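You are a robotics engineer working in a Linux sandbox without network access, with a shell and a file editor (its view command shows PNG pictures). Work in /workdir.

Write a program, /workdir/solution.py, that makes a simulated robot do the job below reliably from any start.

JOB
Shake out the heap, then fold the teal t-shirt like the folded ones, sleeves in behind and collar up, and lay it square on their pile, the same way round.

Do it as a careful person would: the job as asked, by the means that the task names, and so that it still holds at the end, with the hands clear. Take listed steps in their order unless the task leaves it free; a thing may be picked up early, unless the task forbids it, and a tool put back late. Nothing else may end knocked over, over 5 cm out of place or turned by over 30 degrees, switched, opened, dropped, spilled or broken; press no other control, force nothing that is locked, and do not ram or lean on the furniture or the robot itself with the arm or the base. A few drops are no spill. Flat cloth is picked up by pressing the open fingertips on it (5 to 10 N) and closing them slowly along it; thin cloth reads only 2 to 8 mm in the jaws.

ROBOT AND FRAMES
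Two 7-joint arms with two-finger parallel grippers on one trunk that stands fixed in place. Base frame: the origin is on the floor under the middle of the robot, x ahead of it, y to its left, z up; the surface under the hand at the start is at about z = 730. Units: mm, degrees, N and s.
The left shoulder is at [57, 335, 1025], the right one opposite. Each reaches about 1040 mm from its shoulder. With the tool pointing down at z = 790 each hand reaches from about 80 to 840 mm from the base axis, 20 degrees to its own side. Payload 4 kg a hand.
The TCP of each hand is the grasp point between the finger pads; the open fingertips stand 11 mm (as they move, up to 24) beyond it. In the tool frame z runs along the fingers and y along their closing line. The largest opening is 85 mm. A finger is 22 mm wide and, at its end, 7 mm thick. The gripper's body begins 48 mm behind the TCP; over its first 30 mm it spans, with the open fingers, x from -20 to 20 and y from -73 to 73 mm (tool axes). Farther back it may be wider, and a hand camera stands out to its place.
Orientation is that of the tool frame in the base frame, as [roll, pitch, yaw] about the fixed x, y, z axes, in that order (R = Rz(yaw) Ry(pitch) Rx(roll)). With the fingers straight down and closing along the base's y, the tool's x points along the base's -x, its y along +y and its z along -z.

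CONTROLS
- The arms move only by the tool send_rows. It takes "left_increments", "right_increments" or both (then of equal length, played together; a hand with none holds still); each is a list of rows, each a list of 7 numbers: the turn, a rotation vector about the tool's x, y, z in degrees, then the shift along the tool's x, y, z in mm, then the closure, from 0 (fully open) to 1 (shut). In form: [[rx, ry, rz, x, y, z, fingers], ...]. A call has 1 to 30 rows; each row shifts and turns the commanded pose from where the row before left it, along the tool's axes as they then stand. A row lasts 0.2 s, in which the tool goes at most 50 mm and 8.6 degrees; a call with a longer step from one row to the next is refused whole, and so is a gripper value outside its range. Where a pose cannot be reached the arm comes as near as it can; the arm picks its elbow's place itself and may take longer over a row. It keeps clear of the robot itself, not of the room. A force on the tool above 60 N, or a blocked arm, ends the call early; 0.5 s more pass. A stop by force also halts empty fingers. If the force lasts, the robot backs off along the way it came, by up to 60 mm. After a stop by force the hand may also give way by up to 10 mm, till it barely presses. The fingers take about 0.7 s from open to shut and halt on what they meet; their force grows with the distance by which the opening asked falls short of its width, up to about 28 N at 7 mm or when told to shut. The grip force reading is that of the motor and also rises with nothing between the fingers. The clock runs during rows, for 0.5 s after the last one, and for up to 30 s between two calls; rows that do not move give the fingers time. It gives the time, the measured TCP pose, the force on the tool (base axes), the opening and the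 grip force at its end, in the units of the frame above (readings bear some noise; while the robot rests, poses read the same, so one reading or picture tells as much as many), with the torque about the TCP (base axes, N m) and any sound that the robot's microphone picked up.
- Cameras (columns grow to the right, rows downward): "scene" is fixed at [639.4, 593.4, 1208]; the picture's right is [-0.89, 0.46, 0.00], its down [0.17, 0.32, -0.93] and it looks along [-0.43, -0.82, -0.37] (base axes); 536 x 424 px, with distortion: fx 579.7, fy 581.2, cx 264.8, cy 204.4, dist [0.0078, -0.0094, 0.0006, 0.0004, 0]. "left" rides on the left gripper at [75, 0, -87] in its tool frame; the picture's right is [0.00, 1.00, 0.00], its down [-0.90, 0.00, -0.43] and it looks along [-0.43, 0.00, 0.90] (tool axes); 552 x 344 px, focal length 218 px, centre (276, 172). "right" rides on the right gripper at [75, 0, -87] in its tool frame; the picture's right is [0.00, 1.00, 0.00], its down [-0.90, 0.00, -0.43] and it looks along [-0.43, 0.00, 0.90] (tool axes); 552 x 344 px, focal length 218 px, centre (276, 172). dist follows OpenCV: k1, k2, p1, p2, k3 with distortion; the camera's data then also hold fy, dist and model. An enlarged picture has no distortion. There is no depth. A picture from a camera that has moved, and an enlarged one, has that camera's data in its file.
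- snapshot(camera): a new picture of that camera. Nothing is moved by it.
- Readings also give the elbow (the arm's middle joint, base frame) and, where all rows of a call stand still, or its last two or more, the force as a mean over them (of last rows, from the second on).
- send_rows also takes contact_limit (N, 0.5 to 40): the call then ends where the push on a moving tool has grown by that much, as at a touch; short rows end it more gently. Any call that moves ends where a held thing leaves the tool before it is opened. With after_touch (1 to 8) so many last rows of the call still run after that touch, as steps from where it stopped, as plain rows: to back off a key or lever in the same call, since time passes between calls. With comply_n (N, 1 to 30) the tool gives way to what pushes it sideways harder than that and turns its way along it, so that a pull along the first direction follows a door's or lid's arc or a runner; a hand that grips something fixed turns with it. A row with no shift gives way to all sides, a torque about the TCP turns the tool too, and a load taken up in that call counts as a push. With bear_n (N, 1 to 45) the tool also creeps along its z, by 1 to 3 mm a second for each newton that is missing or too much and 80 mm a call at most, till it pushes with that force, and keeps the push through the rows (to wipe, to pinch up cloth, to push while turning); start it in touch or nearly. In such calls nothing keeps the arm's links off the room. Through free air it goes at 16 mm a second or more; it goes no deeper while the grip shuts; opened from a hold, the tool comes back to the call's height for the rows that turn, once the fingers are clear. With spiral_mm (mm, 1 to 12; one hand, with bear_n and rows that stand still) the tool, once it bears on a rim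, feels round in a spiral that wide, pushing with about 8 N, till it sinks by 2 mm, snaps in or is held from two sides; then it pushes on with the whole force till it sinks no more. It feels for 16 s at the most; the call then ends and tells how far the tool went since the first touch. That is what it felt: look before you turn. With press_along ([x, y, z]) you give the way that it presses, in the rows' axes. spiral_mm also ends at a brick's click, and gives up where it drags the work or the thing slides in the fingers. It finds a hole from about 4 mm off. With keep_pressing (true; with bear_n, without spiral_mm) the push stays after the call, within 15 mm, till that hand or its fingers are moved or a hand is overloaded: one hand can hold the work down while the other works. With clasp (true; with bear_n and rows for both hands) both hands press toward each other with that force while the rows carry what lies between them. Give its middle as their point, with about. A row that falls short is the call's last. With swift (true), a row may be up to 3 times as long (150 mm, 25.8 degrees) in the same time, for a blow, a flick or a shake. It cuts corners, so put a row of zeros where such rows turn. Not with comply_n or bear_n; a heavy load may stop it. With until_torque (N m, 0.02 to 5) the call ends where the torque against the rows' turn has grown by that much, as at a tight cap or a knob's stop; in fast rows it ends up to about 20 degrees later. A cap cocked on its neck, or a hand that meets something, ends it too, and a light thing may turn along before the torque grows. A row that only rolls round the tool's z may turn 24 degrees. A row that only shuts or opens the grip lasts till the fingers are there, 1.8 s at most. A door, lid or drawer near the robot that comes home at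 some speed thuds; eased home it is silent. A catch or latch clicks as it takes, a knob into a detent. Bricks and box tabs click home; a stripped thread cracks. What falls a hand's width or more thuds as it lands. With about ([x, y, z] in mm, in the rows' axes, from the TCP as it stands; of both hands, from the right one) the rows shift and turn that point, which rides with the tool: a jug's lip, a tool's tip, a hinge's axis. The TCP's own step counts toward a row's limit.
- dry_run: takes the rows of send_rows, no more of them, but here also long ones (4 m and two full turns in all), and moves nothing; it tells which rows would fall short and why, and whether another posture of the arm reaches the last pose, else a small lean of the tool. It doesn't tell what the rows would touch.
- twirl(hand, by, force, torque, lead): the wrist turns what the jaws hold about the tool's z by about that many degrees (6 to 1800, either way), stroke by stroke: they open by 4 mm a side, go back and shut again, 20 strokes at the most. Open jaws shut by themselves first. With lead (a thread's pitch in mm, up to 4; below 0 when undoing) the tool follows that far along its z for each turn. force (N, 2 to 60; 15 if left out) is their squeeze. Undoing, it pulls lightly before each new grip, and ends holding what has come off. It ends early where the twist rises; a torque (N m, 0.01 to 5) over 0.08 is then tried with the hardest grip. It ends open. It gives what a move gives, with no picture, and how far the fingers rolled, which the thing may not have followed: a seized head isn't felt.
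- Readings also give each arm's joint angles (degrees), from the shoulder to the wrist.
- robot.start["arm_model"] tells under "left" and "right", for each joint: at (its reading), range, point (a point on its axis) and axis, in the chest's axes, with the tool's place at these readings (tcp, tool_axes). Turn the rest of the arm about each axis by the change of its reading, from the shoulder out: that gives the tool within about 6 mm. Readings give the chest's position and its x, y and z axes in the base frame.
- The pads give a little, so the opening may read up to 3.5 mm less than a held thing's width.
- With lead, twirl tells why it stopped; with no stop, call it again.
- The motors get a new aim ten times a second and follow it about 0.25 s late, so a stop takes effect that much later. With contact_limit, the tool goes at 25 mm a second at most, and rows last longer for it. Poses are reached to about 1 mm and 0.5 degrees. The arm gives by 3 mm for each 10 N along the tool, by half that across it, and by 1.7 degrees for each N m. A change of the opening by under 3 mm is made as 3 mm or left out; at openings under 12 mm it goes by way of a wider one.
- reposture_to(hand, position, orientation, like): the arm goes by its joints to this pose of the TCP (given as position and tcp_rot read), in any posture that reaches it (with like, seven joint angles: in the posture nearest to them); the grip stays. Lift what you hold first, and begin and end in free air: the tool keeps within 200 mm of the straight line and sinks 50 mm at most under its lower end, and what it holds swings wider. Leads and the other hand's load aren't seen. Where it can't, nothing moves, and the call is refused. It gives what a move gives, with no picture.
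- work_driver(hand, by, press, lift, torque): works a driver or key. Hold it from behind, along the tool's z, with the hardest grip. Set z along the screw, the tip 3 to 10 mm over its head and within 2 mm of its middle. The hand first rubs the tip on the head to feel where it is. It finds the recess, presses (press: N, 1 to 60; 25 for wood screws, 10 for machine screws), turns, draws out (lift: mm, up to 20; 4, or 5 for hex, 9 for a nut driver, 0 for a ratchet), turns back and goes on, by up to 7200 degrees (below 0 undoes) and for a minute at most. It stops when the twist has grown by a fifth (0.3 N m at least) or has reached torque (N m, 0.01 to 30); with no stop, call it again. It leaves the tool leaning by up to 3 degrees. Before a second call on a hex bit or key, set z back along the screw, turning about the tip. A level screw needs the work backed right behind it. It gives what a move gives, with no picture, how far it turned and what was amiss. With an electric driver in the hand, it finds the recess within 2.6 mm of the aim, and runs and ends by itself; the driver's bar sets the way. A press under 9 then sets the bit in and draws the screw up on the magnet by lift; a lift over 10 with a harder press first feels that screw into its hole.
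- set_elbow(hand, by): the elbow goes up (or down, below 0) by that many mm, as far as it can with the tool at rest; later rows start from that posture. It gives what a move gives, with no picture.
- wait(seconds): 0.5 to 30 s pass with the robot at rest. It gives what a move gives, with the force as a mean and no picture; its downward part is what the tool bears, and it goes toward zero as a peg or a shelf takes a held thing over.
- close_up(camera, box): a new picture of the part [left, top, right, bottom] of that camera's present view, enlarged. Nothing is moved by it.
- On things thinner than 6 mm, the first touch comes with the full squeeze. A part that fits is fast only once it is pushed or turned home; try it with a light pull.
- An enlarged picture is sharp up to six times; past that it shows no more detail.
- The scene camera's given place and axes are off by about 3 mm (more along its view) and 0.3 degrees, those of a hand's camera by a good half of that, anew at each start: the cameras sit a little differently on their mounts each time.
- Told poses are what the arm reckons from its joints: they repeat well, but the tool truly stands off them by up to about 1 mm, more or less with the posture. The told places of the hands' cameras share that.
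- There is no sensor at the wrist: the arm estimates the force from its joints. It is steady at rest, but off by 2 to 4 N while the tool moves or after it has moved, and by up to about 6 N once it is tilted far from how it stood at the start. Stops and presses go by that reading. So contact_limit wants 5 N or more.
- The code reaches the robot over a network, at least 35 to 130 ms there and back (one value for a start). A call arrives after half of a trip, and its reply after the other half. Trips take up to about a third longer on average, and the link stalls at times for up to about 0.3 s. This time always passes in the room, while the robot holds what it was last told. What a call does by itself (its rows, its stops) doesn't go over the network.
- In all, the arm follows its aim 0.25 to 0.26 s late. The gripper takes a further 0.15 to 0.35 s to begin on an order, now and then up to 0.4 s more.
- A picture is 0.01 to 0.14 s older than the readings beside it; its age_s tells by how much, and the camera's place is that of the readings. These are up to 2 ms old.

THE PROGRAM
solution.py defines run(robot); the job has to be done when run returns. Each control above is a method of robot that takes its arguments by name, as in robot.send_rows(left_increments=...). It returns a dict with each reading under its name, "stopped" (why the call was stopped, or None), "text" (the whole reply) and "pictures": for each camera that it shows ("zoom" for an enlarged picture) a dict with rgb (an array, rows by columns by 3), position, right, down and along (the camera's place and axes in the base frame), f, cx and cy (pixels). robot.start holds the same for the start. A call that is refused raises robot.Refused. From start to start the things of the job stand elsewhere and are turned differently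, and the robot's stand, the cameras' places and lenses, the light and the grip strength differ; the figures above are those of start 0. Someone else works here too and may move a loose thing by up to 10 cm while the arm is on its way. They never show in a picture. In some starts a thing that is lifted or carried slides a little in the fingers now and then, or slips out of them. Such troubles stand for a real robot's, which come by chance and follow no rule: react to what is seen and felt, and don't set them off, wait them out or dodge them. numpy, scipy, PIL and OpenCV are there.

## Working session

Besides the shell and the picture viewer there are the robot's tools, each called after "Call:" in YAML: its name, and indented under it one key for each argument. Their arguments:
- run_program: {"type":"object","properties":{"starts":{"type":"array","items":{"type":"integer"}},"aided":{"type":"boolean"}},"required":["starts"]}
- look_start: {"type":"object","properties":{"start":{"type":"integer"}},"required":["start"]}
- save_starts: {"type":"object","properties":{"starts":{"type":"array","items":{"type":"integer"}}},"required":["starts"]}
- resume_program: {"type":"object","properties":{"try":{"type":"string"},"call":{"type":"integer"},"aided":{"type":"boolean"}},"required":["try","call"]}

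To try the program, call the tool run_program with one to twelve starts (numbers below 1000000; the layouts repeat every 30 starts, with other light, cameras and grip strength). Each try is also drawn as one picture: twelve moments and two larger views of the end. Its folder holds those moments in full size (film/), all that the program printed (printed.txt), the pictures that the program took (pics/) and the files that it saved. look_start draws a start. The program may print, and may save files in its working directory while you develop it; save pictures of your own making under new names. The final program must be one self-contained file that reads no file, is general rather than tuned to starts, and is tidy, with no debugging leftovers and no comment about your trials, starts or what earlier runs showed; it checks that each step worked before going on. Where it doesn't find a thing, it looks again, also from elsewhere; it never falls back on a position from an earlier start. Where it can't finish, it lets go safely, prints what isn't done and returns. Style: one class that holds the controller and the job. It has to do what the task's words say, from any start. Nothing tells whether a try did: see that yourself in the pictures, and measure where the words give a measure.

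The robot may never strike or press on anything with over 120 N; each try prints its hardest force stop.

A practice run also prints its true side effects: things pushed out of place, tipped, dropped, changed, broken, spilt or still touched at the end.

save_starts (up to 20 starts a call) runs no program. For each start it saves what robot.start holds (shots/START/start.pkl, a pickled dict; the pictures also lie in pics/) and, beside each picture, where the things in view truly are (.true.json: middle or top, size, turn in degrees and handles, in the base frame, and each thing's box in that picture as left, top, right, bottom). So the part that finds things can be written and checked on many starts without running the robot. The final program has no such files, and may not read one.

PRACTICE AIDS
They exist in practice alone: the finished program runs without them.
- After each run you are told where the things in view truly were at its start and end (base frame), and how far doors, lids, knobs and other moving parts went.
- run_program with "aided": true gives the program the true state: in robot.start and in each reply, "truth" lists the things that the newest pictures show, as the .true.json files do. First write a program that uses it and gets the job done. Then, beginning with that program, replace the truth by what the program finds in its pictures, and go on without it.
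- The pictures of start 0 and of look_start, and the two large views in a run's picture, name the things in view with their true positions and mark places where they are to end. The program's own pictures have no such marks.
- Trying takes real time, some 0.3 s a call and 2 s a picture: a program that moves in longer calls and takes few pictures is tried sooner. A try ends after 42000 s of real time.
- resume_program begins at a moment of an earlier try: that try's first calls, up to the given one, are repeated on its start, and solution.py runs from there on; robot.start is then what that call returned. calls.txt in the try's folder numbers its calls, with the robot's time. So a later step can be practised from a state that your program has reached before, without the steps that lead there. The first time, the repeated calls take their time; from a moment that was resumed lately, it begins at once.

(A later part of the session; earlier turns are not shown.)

```bash
cd /workdir; ls; wc -l solution.py; diff solution.py src/main.py && echo same; sed -n 1,330p src/main.py
```

```text
base.py
core.py
e1.py
e2.py
e3.py
kin.py
mk.sh
mock0.py
pics
runs
shots
sim
solution.py
src
start0
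tile.py
tmp
vis.py
997 solution.py
same
"""Shakes out a heaped t-shirt, folds it and lays it on the pile of folded ones.

Lengths are in mm and angles in degrees. A place on the table is the complex number x + iy.
A place on a shirt is counted from its middle line at the armpits: real toward the collar,
imaginary to the side. A placement (origin, axis) turns the second into the first.
A hand's pose is [x, y, z, yaw, tilt x, tilt y, opening]: the place of its fingertips, the way
its camera stands out, the way its fingers lean from straight down, and the gap between them.
"""
from contextlib import suppress

import cv2
import numpy as np
from scipy import ndimage, stats
from scipy.interpolate import PchipInterpolator, interp1d
from scipy.spatial.distance import cdist
from scipy.spatial.transform import Rotation

# The robot: its arms, the opening for a pinch, the jaws' readings on nothing and on a doubled cloth,
# the least grip force that bears a pull, and the hand cameras.
LEFT, RIGHT = HANDS = ("left", "right")
SIDE = {LEFT: 1, RIGHT: -1}
SHOULDER = {LEFT: np.array([57.0, 335.0, 1025.0]), RIGHT: np.array([57.0, -335.0, 1025.0])}
UPPER_ARM, FOREARM, HAND, TIP = 421.0, 314.0, 334.0, 24.0
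JAW, EMPTY, TWO_LAYERS, FIRM = 40.0, 1.0, 3.85, 4.5
FINGERS_IN_VIEW = np.array([(0, 325), (50, 264), (108, 254), (135, 234), (174, 193), (213, 193),
                            (213, 242), (190, 298), (276, 298), (276, 344), (0, 344)])
LOOKOUTS = {LEFT: (420 + 330j, 0), RIGHT: (420 - 75j, -19)}

# The table: heights, the heading along which the shirt is first laid out, the bounds within which
# a hand may pinch, and the cells of its maps.
TABLE, PILE_TOP, DIAGONAL = 730.0, 766.0, 100.0
NEAREST, RIGHTMOST, REACH = 215.0, -418.0, 922.0
CELL = 2.0
GRID = (110 + CELL * np.arange(445))[:, None] + 1j * (-540 + CELL * np.arange(665))

# The shirt, open and folded as on the pile.
HEM, CUFF, SLEEVE_TOP, COLLAR = -394 + 230j, 116 + 345j, 186 + 233j, 282 + 70j
HALF_OUTLINE = np.array([HEM, 230j, -7 + 279j, CUFF, 222 + 174j, 250 + 136j, 268 + 84j, COLLAR, 264 + 40j])
PRINT = 35.0
HALF_WIDTH, LENGTH = 139.0, 356.0
CREASE = COLLAR.real - LENGTH

# The folds. They taper toward the hem, so that the lower half of the doubled strip hides under the upper.
# Swinging that round drags its lower layers to the right; side folds that are a little uneven and a
# slanted crease make up for it. RUN_IN is the hands' way onto the pile: place from their last one and
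# turn, both in the pile's axes, and height over it.
FIRST_FOLD, SECOND_FOLD, TAPER, FOLD_BULGE = 123.0, 133.0, 0.014, 4.0
UPPER_HALF, CREASE_SLANT = 365.0, 4.2
RUN_IN = [(449 - 142j, -46, 100), (329 + 15j, 2, 80), (130 + 38j, 2, 78), (0j, 0, 18)]

# The robot's clock up to which an untidy result is done again, and at which the work ends.
LAST_REDO, LAST_STEP = 950.0, 1550.0


def toward(angle):
    return np.exp(1j * np.radians(angle))


def heading(way):
    return np.angle(way, deg=True)


def unit(way):
    return way / (np.abs(way) + 1e-9)


def dot(a, b):
    return (a * np.conj(b)).real


def flat(point):
    return complex(point[0], point[1])


def wrap(angle, period=360.0):
    return (angle + period / 2) % period - period / 2


def on_side(place, side):
    return complex(place.real, side * place.imag)


def line_of(right, left):
    return 90 + wrap(heading(left - right) - 90)


def evenly(corners, step):
    """Points at even steps round a polygon."""
    corners = np.r_[corners, corners[0]]
    walked = np.r_[0, np.cumsum(np.abs(np.diff(corners)) + 1e-6)]
    return np.interp(np.arange(step / 2, walked[-1], step), walked, corners)


def outline(low=-np.inf, high=np.inf, end=-np.inf):
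    """Points and outward normals round the shirt, folded in at two sides and at the hem's end."""
    corners = np.r_[HALF_OUTLINE, HALF_OUTLINE[::-1].conj()]
    points = evenly(np.maximum(corners.real, end) + 1j * np.clip(corners.imag, low, high), 6)
    return points, 1j * unit(np.roll(points, -1) - np.roll(points, 1))


def cell(places):
    index = (np.asarray(places) - GRID[0, 0]) / CELL
    return np.array([index.real, index.imag])


def sample(field, places):
    return ndimage.map_coordinates(field, cell(np.atleast_1d(places)), order=1, mode="nearest")


def signed_distance(mask):
    """Distance to the edge of a region, below zero inside it."""
    steps = ndimage.distance_transform_edt(~mask) - ndimage.distance_transform_edt(mask)
    return ndimage.gaussian_filter(CELL * (steps - 0.5 * np.sign(steps)), 1)


def slope(field, places):
    return unit(sum(way * (sample(field, places + 4 * way) - sample(field, places - 4 * way)) for way in (1, 1j)))


def largest(mask):
    labels, count = ndimage.label(mask)
    return labels == 1 + np.argmax(np.bincount(labels.ravel())[1:]) if count else mask


def enclosed(places):
    corners = np.round(cell(places)[::-1].T).astype(np.int32)
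    return cv2.fillPoly(np.zeros(GRID.shape, np.uint8), [corners], 1) > 0


def pixels_of(picture, places, z):
    """Where points at these places and heights show in a picture."""
    rays = np.dstack(np.broadcast_arrays(places.real, places.imag, z)) - picture["position"]
    depth = np.maximum(rays @ picture["along"], 1)
    return np.float32(np.dstack([picture[centre] - 0.5 + picture["f"] * (rays @ picture[axis]) / depth
                                 for centre, axis in (("cx", "right"), ("cy", "down"))]))


class ShirtFolder:
    """Controls both arms and does the job. Each step checks the result of the one before and gives the next."""

    def __init__(self, robot):
        self.robot = robot
        self.troubles = (RuntimeError, robot.Refused)
        self.state = robot.start
        self.aim = {hand: self.start_pose(hand) for hand in HANDS}
        self.queue = []
        self.twist = {}
        self.pictures = []
        self.shirt = self.distance = self.ink = None
        self.pile = self.placement = None
        self.collar_way = 0j
        self.lays = []
        self.mishaps = 0
        self.undone = "the heap is not shaken out"

    # ------------------------------------------------------------------ arms

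    def position(self, hand):
        return self.state[hand + "_position"] + self.rotation(hand).apply([0, 0, TIP])

    def rotation(self, hand):
        return Rotation.from_euler("xyz", self.state[hand + "_tcp_rot"], degrees=True)

    def width(self, hand):
        return self.state[hand + "_grip_width"]

    def force(self, hand):
        return self.state[hand + "_finger_force"]

    @staticmethod
    def outward(hand, place):
        return place - flat(SHOULDER[hand])

    def start_pose(self, hand):
        position = self.position(hand)
        near = heading(self.outward(hand, flat(position))) - SIDE[hand] * self.state[hand + "_joint angles"][6]
        yaw = heading(flat(self.rotation(hand).apply([1, 0, 0])))
        return np.array([*position, near + wrap(yaw - near), 0, 0, 85])

    def lean_range(self, hand, place, z):
        """The least and the greatest outward lean of the fingers with which the arm reaches a point."""
        lean = np.arange(-40.0, 130.0, 0.25)
        out = abs(self.outward(hand, place)) - HAND * np.sin(np.radians(lean))
        up = z - SHOULDER[hand][2] + HAND * np.cos(np.radians(lean))
        span = np.hypot(out, up)
        bend = np.arccos(np.clip((FOREARM ** 2 + span ** 2 - UPPER_ARM ** 2) / (2 * FOREARM * span), -1, 1))
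        wrist = np.degrees(np.arctan2(up, out) - bend) - lean + 90
        excess = np.maximum.reduce([span - 718, 275 - span, 70 - out, 3 * (wrist - 105), 0 * lean])
        best = np.flatnonzero(excess <= excess.min())
        return lean[best[0]], lean[best[-1]]

    def frame(self, hand, pose):
        out, tilt = unit(self.outward(hand, flat(pose))), flat(pose[4:6])
        tilt += out * (np.clip(dot(tilt, out), *self.lean_range(hand, flat(pose), pose[2])) - dot(tilt, out))
        return (Rotation.from_rotvec([tilt.imag, -tilt.real, 0], degrees=True)
                * Rotation.from_euler("xz", [180, pose[3]], degrees=True))

    def joints(self, hand, pose):
        """Where foot, shoulder, elbow, wrist and fingertips are when the elbow is at its highest."""
        shoulder, wrist = SHOULDER[hand], pose[:3] - self.frame(hand, pose).apply([0, 0, HAND])
        span = np.linalg.norm(wrist - shoulder)
        way = (wrist - shoulder) / span
        along = min((UPPER_ARM ** 2 + span ** 2 - FOREARM ** 2) / (2 * span), UPPER_ARM)
        up = ([0, 0, 1] - way[2] * way) / np.hypot(way[0], way[1])
        elbow = shoulder + along * way + np.sqrt(UPPER_ARM ** 2 - along ** 2) * up
        return np.array([[*shoulder[:2], TABLE], shoulder, elbow, wrist, pose[:3]])

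    def go(self, poses):
        """Takes free hands to poses, each as soon as the other arm leaves it room."""
        self.send()
        waiting = [hand for hand, pose in poses.items() if np.abs(pose - self.aim[hand])[:6].max() > 1]
        waiting.sort(key=lambda hand: -self.clearance({**self.aim, hand: poses[hand]}))
        for hand in waiting:
            try:
                self.reposture(hand, poses[hand])
            except self.robot.Refused:
                self.glide({hand: poses[hand]})
                self.send()

    def reposture(self, hand, pose):
        """Takes a free hand to a pose by its joints, with the elbow high and a little inward."""
        frame, (_, shoulder, elbow, wrist, tip) = self.frame(hand, pose), self.joints(hand, pose)
        out = unit(flat(wrist - shoulder))
        upper, fore, tool = (np.degrees(np.arctan2(dot(flat(link), out), link[2])) for link in (elbow - shoulder, wrist - elbow, tip - wrist))
        bend = wrap(fore - upper)
        like = np.array([-SIDE[hand] * heading(out), upper, 8, bend, min(bend - 50, 0), wrap(tool - fore), SIDE[hand] * (heading(out) - pose[3])])
        self.state = self.robot.reposture_to(hand=hand, position=(tip - frame.apply([0, 0, TIP])).tolist(), like=like.tolist(),
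                                             orientation=frame.as_euler("xyz", degrees=True).tolist())
        self.aim = {**self.aim, hand: np.r_[pose[:6], self.aim[hand][6]]}

    def clearance(self, poses):
        """The least distance between the middle lines of the two arms."""
        share = np.linspace(0, 1, 8)[:, None, None]
        arms = (self.joints(hand, pose) for hand, pose in poses.items())
        return cdist(*((arm[:-1] + share * np.diff(arm, axis=0)).reshape(-1, 3) for arm in arms)).min()

    def make_room(self, poses, level=False):
        """The poses with the hands leant so that the cameras and the arms are well apart.

        With level a hand leans only about the line along which its fingers close.
        """
        poses = {hand: pose.copy() for hand, pose in poses.items()}
        if len(poses) < 2:
            return poses
        gap = flat(poses[LEFT]) - flat(poses[RIGHT])
        for hand, pose in poses.items():
            if abs(gap) < 250 and SIDE[hand] * dot(toward(pose[3]), unit(gap)) < -0.5:
                pose[4:6] += 21 * np.cos(np.radians([pose[3], pose[3] - 90]))
        hand = min(poses, key=lambda hand: poses[hand][0])
        way = unit(self.outward(hand, flat(poses[hand])))
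        if level:
            way = toward(poses[hand][3]) * np.sign(dot(way, toward(poses[hand][3])))
        for _ in range(9):
            if self.clearance(poses) > min(165, 0.9 * abs(gap)):
                break
            poses[hand][4:6] += 5 * way.real, 5 * way.imag
        return poses

    def within_reach(self, hand, places):
        """Where a hand can pinch without its wrist meeting the side wall or its own foot."""
        out = np.abs(self.outward(hand, places))
        wrist = self.outward(hand, places).imag * np.maximum(280 / out, 1) + SHOULDER[hand][1]
        return (200 < out) & (out < REACH) & (np.real(places) > NEAREST) & (wrist > RIGHTMOST)

    def room_for_both(self, places):
        return self.clearance({hand: self.pose(hand, place, TABLE + 56) for hand, place in places.items()}) > 140

    def pose(self, hand, place=None, z=None, yaw=None, tilt=0j, opening=None):
        """The hand's aimed pose with the given parts changed."""
        place = flat(self.aim[hand]) if place is None else place
        given = [place.real, place.imag, z, yaw, tilt.real, tilt.imag, opening]
        return np.array([old if new is None else new for old, new in zip(self.aim[hand], given)], float)

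    def moved(self, hand, shift, rise):
        return self.aim[hand] + [shift.real, shift.imag, rise, 0, 0, 0, 0]

    def pair(self, middle, line, span, z):
        """Poses of the two holding hands, the left one lying toward the heading line from the right one.

        A hand that comes near the pile stays above it, and one that has to lean keeps room to open its fingers.
        """
        poses = {}
        for hand in HANDS:
            place = middle + SIDE[hand] * span / 2 * toward(line)
            lowest = self.floor(place, 50) + 8 + 0.45 * max(self.lean_range(hand, place, TABLE + 25)[0], 0)
            poses[hand] = self.pose(hand, place, max(z, lowest), line + self.twist[hand])
        return self.make_room(poses)

    def held_line(self):
        left, right = flat(self.aim[LEFT]), flat(self.aim[RIGHT])
        return (left + right) / 2, line_of(right, left), abs(left - right)

    def glide(self, *stops, speed=600.0, ease=True):
        """Queues one even move through the stops, each a dict of poses by hand."""
        keys = [self.aim]
        for stop in stops:
            keys.append({**keys[-1], **stop})
        ways = {hand: interp1d(np.linspace(0, 1, len(keys)), [key[hand] for key in keys], axis=0) for hand in HANDS}
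        share = np.linspace(0, 1, len(stops) * max(3, 24 // len(stops)) + 1)
        cost = np.full(len(share) - 1, 1e-4)
        for hand, way in ways.items():
            poses = way(share)
            frames = Rotation.concatenate([self.frame(hand, pose) for pose in poses])
            turns = np.degrees((frames[:-1].inv() * frames[1:]).magnitude())
            shifts = np.linalg.norm(np.diff(poses[:, :3], axis=0), axis=1)
            cost = np.maximum.reduce([cost, turns / (20 if speed > 200 else 7), shifts / (speed * 0.2)])
        total = np.r_[0, np.cumsum(cost)]
        rows = np.ones(max(1, int(np.ceil(total[-1] + ease - 0.05))))
        rows[[0, -1]] = 0.5 if ease else 1.0
        for at in np.interp(np.cumsum(rows) / rows.sum() * total[-1], total, share):
            self.queue.append({hand: way(at) for hand, way in ways.items()})
        self.aim = keys[-1]

    def pause(self, rows):
        self.queue += [{hand: pose.copy() for hand, pose in self.aim.items()}] * rows

    def increments(self, hand, poses):
        frame, rows = self.rotation(hand), []
        position = np.array(self.state[hand + "_position"])
        for pose in poses:
            goal = self.frame(hand, pose)
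            turn = (frame.inv() * goal).as_rotvec(degrees=True)
            shift = frame.inv().apply(pose[:3] - goal.apply([0, 0, TIP]) - position)
            turn *= min(1, 25 / max(np.linalg.norm(turn), 1e-9))
            shift *= min(1, 148 / max(np.linalg.norm(shift), 1e-9))
            rows.append([float(value) for value in (*turn, *shift, np.clip(1 - pose[6] / 85, 0, 1))])
            position, frame = position + frame.apply(shift), frame * Rotation.from_rotvec(turn, degrees=True)
        return rows

    def send(self, hands=HANDS, **options):
```

```bash
cd /workdir; sed -n 330,660p src/main.py
```

```text
    def send(self, hands=HANDS, **options):
        """Plays the queued rows. A stop that was not asked for or a lost hold raises RuntimeError."""
        while self.queue:
            batch, self.queue = self.queue[:30], self.queue[30:]
            rows = {hand + "_increments": self.increments(hand, [row[hand] for row in batch]) for hand in hands}
            steps = np.concatenate(list(rows.values()))
            if np.linalg.norm(steps[:, :3], axis=1).max() > 8.5 or np.linalg.norm(steps[:, 3:6], axis=1).max() > 49.5:
                rows["swift"] = True
            self.state = self.robot.send_rows(**rows, **options)
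            if self.state["stopped"]:
                self.queue = []
                self.aim = dict(min(batch, key=lambda row: sum(np.linalg.norm(row[hand][:3] - self.position(hand)) for hand in hands)))
                self.settle()
                if "contact_limit" not in options:
                    raise RuntimeError(self.state["stopped"])
        if "bear_n" not in options:
            self.check_hold()

    def settle(self):
        """Takes the places where the hands are as their aims."""
        self.aim = {hand: np.r_[self.position(hand), self.aim[hand][3:]] for hand in HANDS}

    def check_hold(self):
        for hand in self.twist:
            if self.width(hand) < EMPTY:
                raise RuntimeError(f"the {hand} hand is empty")

    # ------------------------------------------------------------------ gripping

    def level_grip(self, hand, place, yaw):
        """The nearest yaw, and the tilt, with which both fingertips reach the table at a place."""
        out = heading(self.outward(hand, place))
        lean = np.clip(0, *self.lean_range(hand, place, TABLE + 25))
        limit = max(55 - 1.5 * abs(lean), 0) if lean else 90
        off = np.clip(wrap(yaw - out, 180), -limit, limit)
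        return yaw + off - wrap(yaw - out, 180), toward(out + off) * lean / np.cos(np.radians(off))

    def off_pile(self, places):
        """How far outside the pile's edges places lie, below zero on it."""
        places = (places - self.pile[0]) / self.pile[1] - CREASE - LENGTH / 2
        return np.maximum(np.abs(np.real(places)) - LENGTH / 2, np.abs(np.imag(places)) - HALF_WIDTH)

    def floor(self, place, margin=0.0):
        return PILE_TOP if self.off_pile(place) < margin else TABLE

    def grip_near(self, hand, place, yaw, radius=120, inset=10, track=None):
        """The place nearest to the given one where both fingertips come down on the shirt, and the yaw there.

        Their middles stay inset from the edge that they close along. With track the place is sought in that direction.
        """
        yaw = self.level_grip(hand, place, yaw)[0]
        spots = GRID[self.shirt & (np.abs(GRID - place) < radius)]
        spots = spots[self.within_reach(hand, spots) & (np.abs(self.off_pile(spots) - 12) > 32)]
        for pad in np.add.outer([inset, -inset], [0.5j * JAW + 3j, -0.5j * JAW - 3j]).flat:
            spots = spots[sample(self.distance, spots + pad * toward(yaw)) < -3 * min(self.mishaps, 3)]
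        if not len(spots):
            raise RuntimeError("there is no cloth to pinch")
        aside = 5 * np.abs(((spots - place) / track).imag) if track else 0
        return spots[np.argmin(np.abs(spots - place) + aside)], yaw

    def two_grips(self, right, left, turn=0.0, **options):
        """Grips near two places, closing across the line between them or turned from that, if the arms can take them."""
        line, places = line_of(right, left), {LEFT: left, RIGHT: right}
        try:
            grips = {hand: self.grip_near(hand, place, line + turn, **options) for hand, place in places.items()}
        except RuntimeError:
            return None
        return grips if abs(line - 90) < 112 and self.room_for_both({hand: grips[hand][0] for hand in HANDS}) else None

    def choose_turns(self, stops):
        """Half turns of the hands that suit wrists and cameras at all stops, each of (place, yaw) by hand."""
        hands = list(stops[0])

        def strain(turns):
            rolls, worst = [], 0.0
            for stop in stops:
                cameras = []
                for hand, turn in zip(hands, turns):
                    place, yaw = stop[hand]
                    cameras.append(place + 75 * toward(yaw + turn))
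                    rolls.append(abs(yaw + turn - heading(self.outward(hand, place))))
                    worst = max(worst, rolls[-1], -270 - cameras[-1].imag)
                if len(cameras) == 2:
                    worst = max(worst, 245 - abs(cameras[0] - cameras[1]))
            return max(worst, 130) + 0.1 * np.mean(rolls)

        return dict(zip(hands, min((180.0 * (np.array(turns) - 3) for turns in np.ndindex(*[7] * len(hands))), key=strain)))

    def pinch(self, grips, line=0.0, later=(), layered=()):
        """Presses the open fingertips on the cloth and shuts them. grips: (place, yaw) by hand.

        later holds (middle, line, span) of the poses that the pair of hands will pass.
        An empty hand tries again, farther in. So do those in layered while they hold only the top layer or hold weakly.
        """
        stops = [grips] + [{hand: (middle + SIDE[hand] * span / 2 * toward(turned), grips[hand][1] + turned - line) for hand in grips}
                           for middle, turned, span in later]
        turns, down = self.choose_turns(stops), {}
        for hand, (place, yaw) in grips.items():
            down[hand] = self.pose(hand, place, self.floor(place) + 9, *self.level_grip(hand, place, yaw + turns[hand]), JAW)
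        self.go(self.make_room({hand: np.r_[pose[:2], TABLE + 156, pose[3:]] for hand, pose in down.items()}))
        down = self.make_room(down, level=True)
        self.glide(down, speed=300)
        self.send()
        if any(np.linalg.norm(self.position(hand)[:2] - down[hand][:2]) > 12 for hand in grips):
            raise RuntimeError("the cloth is out of reach")
        self.twist.update({hand: down[hand][3] - line for hand in grips})
        lean = max(abs(flat(pose[4:6])) for pose in down.values())
        closing = [JAW] * (3 + int(lean / 15)) + [0.8 * JAW, 0.6 * JAW, 0.4 * JAW, 0, 0, 0]
        self.squeeze(list(grips), closing)
        for _ in range(3):
            poor = [hand for hand in grips if self.width(hand) < EMPTY or hand in layered and not self.holds_layers(hand)]
            if poor:
                self.squeeze(poor, [JAW] * 4)
                for shift, rise in ((0, 14), (10, 0), (0, -10)):
                    self.glide({hand: self.moved(hand, -SIDE[hand] * shift * toward(line), rise) for hand in poor}, ease=False)
                self.send()
                self.squeeze(poor, closing)
        weak = [hand for hand in grips if self.force(hand) < (FIRM if hand in layered else 10)]
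        if weak:
            self.squeeze(weak, [max(map(self.width, weak)) + 6] * 2 + [0, 0, 0])
        self.check_hold()

    def holds_layers(self, hand):
        return self.width(hand) + self.force(hand) / 50 >= TWO_LAYERS and self.force(hand) >= FIRM + 1

    def squeeze(self, hands, openings):
        """Runs the fingers through these openings while they bear on the cloth."""
        self.settle()
        rest = self.aim
        for step, opening in enumerate(openings):
            rub = {hand: 0.6 * (-1) ** step * toward(rest[hand][3]) for hand in hands}
            self.aim = {**rest, **{hand: rest[hand] + [rub[hand].real, rub[hand].imag, 0, 0, 0, 0, opening - rest[hand][6]] for hand in hands}}
            self.pause(1)
        self.send(hands, bear_n=8)
        self.settle()

    def release(self, sweep=0j, hands=None):
        """Queues opening the fingers, brushing them along by sweep and lifting them off the cloth."""
        hands = hands or list(self.twist)
        self.twist = {hand: twist for hand, twist in self.twist.items() if hand not in hands}
        self.set_fingers(hands, JAW)
        for shift, rise in ((0j, 1), (0j, 1), (sweep, 4)):
            self.glide({hand: self.pose(hand, flat(self.aim[hand]) + shift, self.aim[hand][2] + rise) for hand in hands}, speed=150, ease=False)
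        self.glide({hand: self.pose(hand, z=self.aim[hand][2] + 130) for hand in hands}, speed=400, ease=False)

    def put_down(self):
        """Lowers whatever is still held to the table and lets go of it, also if the way down is blocked."""
        hands, self.twist, self.queue, self.collar_way = list(self.twist), {}, [], 0j
        with suppress(*self.troubles):
            self.settle()
            self.glide({hand: self.pose(hand, z=min(self.aim[hand][2], PILE_TOP + 66)) for hand in hands}, speed=400)
            self.send()
        with suppress(*self.troubles):
            self.settle()
            self.release(hands=hands or HANDS)
            self.send()

    # ------------------------------------------------------------------ seeing

    def look_pose(self, hand, shift=0j):
        place, turn = LOOKOUTS[hand]
        out = self.outward(hand, place + shift)
        return self.pose(hand, place + shift, 1318, heading(out) + turn, 25 * unit(out))

    def set_fingers(self, hands, opening):
        self.aim = {**self.aim, **{hand: np.r_[self.aim[hand][:6], opening] for hand in hands}}
        self.pause(2)

    def look(self, hands=HANDS, shift=0j):
        """Raises the hands, takes their pictures and finds the shirt in them."""
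        self.go({hand: self.look_pose(hand, shift) for hand in hands})
        if any(self.aim[hand][6] < 85 for hand in hands):
            self.set_fingers(hands, 85)
            self.send()
        self.pictures = [self.robot.snapshot(camera=hand)["pictures"][hand] for hand in hands]
        self.find_shirt(TABLE + 4)

    def survey(self):
        """Finds the shirt and the pile, looking from other places too if one of them does not show."""
        for shift in (0j, 140 + 0j, 60 + 120j):
            try:
                self.look(HANDS, shift)
            except RuntimeError:
                continue
            self.find_pile()
            if self.pile:
                return
        raise RuntimeError("the shirt or the pile is not in view")

    def colours(self, z):
        """Maps, at a height, of where all cameras see the shirt's teal, the pile's purple and a print."""
        fingers = [FINGERS_IN_VIEW, FINGERS_IN_VIEW * [-1, 1] + [552, 0]]
        clear = cv2.fillPoly(np.ones(self.pictures[0]["rgb"].shape[:2], np.float32), fingers, 0)
        shares = np.full((3, *GRID.shape), np.inf)
        for picture in self.pictures:
            pixels = pixels_of(picture, GRID, z)
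            seen = cv2.remap(clear, pixels, None, cv2.INTER_LINEAR) > 0.99
            rgb = cv2.GaussianBlur(cv2.remap(np.float32(picture["rgb"]), pixels, None, cv2.INTER_LINEAR), (0, 0), 1)
            brightness = rgb.sum(2)
            table = seen & (brightness > np.percentile(brightness[seen], 55))
            red, green, blue = np.moveaxis(rgb / np.median(rgb[table], 0), 2, 0)
            contrast = np.array([(green - red) / 0.085, (blue - green) / 0.14, (red - blue) / 0.25])
            contrast[:2, red > 0.95] = 0
            shares = np.where(seen, np.minimum(shares, contrast), shares)
        return np.isfinite(shares) & (shares > 1)

    def find_shirt(self, z):
        teal, purple, ink = self.colours(z)
        teal = ndimage.binary_opening(teal)
        if teal.sum() * CELL ** 2 < 8000:
            raise RuntimeError("the shirt is not in view")
        labels = ndimage.label(ink)[0]
        rims = [np.bincount(labels[ndimage.binary_dilation(cloth, iterations=6)], minlength=labels.max() + 1) for cloth in (teal, purple)]
        self.ink = ink & (rims[0] > rims[1])[labels]
        self.shirt = ndimage.binary_fill_holes(largest(ndimage.binary_closing(teal | self.ink, iterations=4)))
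        self.distance = signed_distance(self.shirt)

    def find_pile(self):
        """Updates the placement of the pile's top shirt, unless too little of it shows."""
        top = ndimage.binary_closing(largest(self.colours(PILE_TOP - 6)[1]), iterations=5)
        top = ndimage.binary_opening(ndimage.binary_fill_holes(top), iterations=2)
        if top.sum() * CELL ** 2 > 1.6 * HALF_WIDTH * LENGTH:
            self.pile = self.fit(signed_distance(top), outline(-HALF_WIDTH + 2, HALF_WIDTH - 2, CREASE + 4))

    @staticmethod
    def refine(distance, shape, placement):
        """Draws an outline onto the nearest edges. Gives its placement and the length that then matches."""
        (points, normals), (origin, axis) = shape, placement
        for reach in (24, 18, 14, 10, 8, 6, 6, 6):
            places = origin + axis * points
            gaps, ways = sample(distance, places), slope(distance, places)
            weights = np.exp(-(gaps / reach) ** 2 / 2) * (dot(ways, axis * normals) > 0.85)
            rates = np.c_[ways.real, ways.imag, dot(ways, 1j * axis * points) / 300]
            step = -np.linalg.solve(rates.T @ (weights[:, None] * rates) + 0.5 * np.eye(3), rates.T @ (weights * gaps))
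            origin, axis = origin + flat(step), axis * np.exp(1j * step[2] / 300)
        return (origin, axis), 6 * weights.sum()

    def fit(self, distance, shape, way=0j):
        """The placement at which an outline follows most of a region's edge and leaves least of it out.

        Its axis is sought near way, if that is given.
        """
        edge = GRID[np.abs(distance) < 1][::3]
        points, normals = shape[0][::2], shape[1][::2]
        middle, turns = edge.mean(), heading(slope(distance, edge)[:, None] / normals)
        votes = np.zeros((90, 120, 120), np.float32)
        for change in (-2, -1, 0, 1, 2):
            turn = (np.round(turns / 4).astype(int) + change) % 90
            origin = (edge[:, None] - toward(4 * turn) * points - middle) / 10 + 60.5 + 60.5j
            np.add.at(votes, (turn, *(np.clip(part, 0, 119).astype(int) for part in (origin.real, origin.imag))), 1)
        votes = ndimage.gaussian_filter(votes, (0.5, 0.9, 0.9), mode="wrap")
        votes[dot(toward(4 * np.arange(90)), way) < 0.7 * abs(way)] = 0
        peaks = np.argwhere((votes == ndimage.maximum_filter(votes, 5, mode="wrap")) & (votes > 0))
        results = []
        for turn, row, column in peaks[np.argsort(-votes[tuple(peaks.T)])[:30]]:
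            (origin, axis), matched = self.refine(distance, shape, (middle + 10 * complex(row - 60, column - 60), toward(4 * turn)))
            left_out = ((distance < -6) & ~enclosed(origin + axis * points)).sum() * CELL ** 2
            results.append((matched - left_out / 50, (origin, axis)))
        return max(results, key=lambda result: result[0])[1]

    def on_shirt(self, places):
        return self.placement[0] + self.placement[1] * places

    def cloth(self, placement):
        """The places that the shirt covers, counted as on a shirt at this placement."""
        return (GRID[self.shirt] - placement[0]) / placement[1]

    def misfit(self, shape):
        """By how much the shirt falls short of each point of an outline, and how far it sticks out of it."""
        places = self.on_shirt(shape[0])
        return sample(self.distance, places), signed_distance(enclosed(places))[self.shirt].max()

    def face_up(self):
        return (self.ink & (np.abs(GRID - self.on_shirt(PRINT)) < 85)).sum() * CELL ** 2 > 3000

    def rim(self, reach, least):
        """Points round the shirt at steps of 2 mm, its bend there over so many steps, and its corners that bend more than least."""
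        pixels = max(cv2.findContours(np.uint8(self.shirt), cv2.RETR_EXTERNAL, cv2.CHAIN_APPROX_NONE)[0], key=len)[:, 0]
        rim = evenly(ndimage.gaussian_filter1d(GRID[pixels[:, 1], pixels[:, 0]], 1, mode="wrap"), 2)
        bend = heading((np.roll(rim, -reach) - rim) * (rim - np.roll(rim, reach)).conj())
        return rim, bend, np.flatnonzero((bend == ndimage.maximum_filter1d(bend, 3 * reach // 2 + 1, mode="wrap")) & (bend > least))

    def find_top_edge(self):
        """A place on each shoulder, if the shirt's edge runs in one arch from cuff to cuff."""
        rim, _, tips = self.rim(22, 62)
        for first, last in zip(tips, np.r_[tips[1:], tips[:1] + len(rim)]):
            walk = rim.take(range(first, last + 1), mode="wrap")
            arch = dot(walk - walk[0], -1j * unit(walk[-1] - walk[0]))
            if 670 < 2 * len(walk) < 840 and 70 < arch[len(walk) // 2] < 205 and arch.min() > -12:
                return walk[[65, -65]]
        return None

    def find_collar(self, clear=False):
        """The collar's two tips and a place on each shoulder, if the collar shows, or shows clearly, on the shirt's edge."""
        rim, bend, tips = self.rim(11, 25)
        best, least = None, 3.0 if clear else 11.0
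        for first in tips:
            for last in [tip for tip in np.r_[tips, tips + len(rim)] if 48 < tip - first < 95]:
                chord = rim[last % len(rim)] - rim[first]
                walk = (rim.take(range(first - 38, last + 39), mode="wrap") - rim[first]) / unit(chord)
                neck = walk[38:-38]
                curve = np.clip(4 * neck.real * (1 - neck.real / abs(chord)) / abs(chord), 0, 1) ** 0.8
                sag = curve @ neck.imag / (curve @ curve + 1e-9)
                falls = heading(np.array([-walk[0].conj(), walk[-1] - abs(chord)]))
                errors = np.r_[(abs(chord) - 143) / 16, (sag - 16) / 8, np.std(neck.imag - sag * curve) / 2.5, (falls - 28) / 17]
                middle = rim[first] + chord / 2
                chest, printed = middle + 120j * unit(chord), (np.abs(GRID[self.ink] - middle) < 60).any()
                if errors @ errors < least and sample(self.distance, chest)[0] < -45 and not printed:
                    best, least = (first, last), errors @ errors
        if best is None:
            return None
        shoulders = []
        for tip, step in zip(best, (-1, 1)):
            bends = np.abs(bend.take(tip + step * np.arange(25, 90), mode="wrap"))
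            shoulders.append(tip + step * (25 + np.argmax(np.r_[bends > 35, True])))
        return rim.take(best, mode="wrap"), rim.take(shoulders, mode="wrap")

    def edge_at(self, side, along):
        """How far from its middle line the shirt ends on one side, at these places along it."""
        cloth = self.cloth(self.placement)
        return np.array([(side * cloth.imag[np.abs(cloth.real - place) < 3]).max(initial=0) for place in along])

    def straight_edge(self, side):
        """A folded side's distance from the middle line, its slant beyond the taper and how far it strays from straight."""
        along = np.arange(HEM.real + 30, 215, 12)
        edge = self.edge_at(side, along)
        slant, width = stats.siegelslopes(edge, along)
        return width, side * (slant - TAPER), np.abs(edge - width - slant * along).max()

    # ------------------------------------------------------------------ shaking out
```

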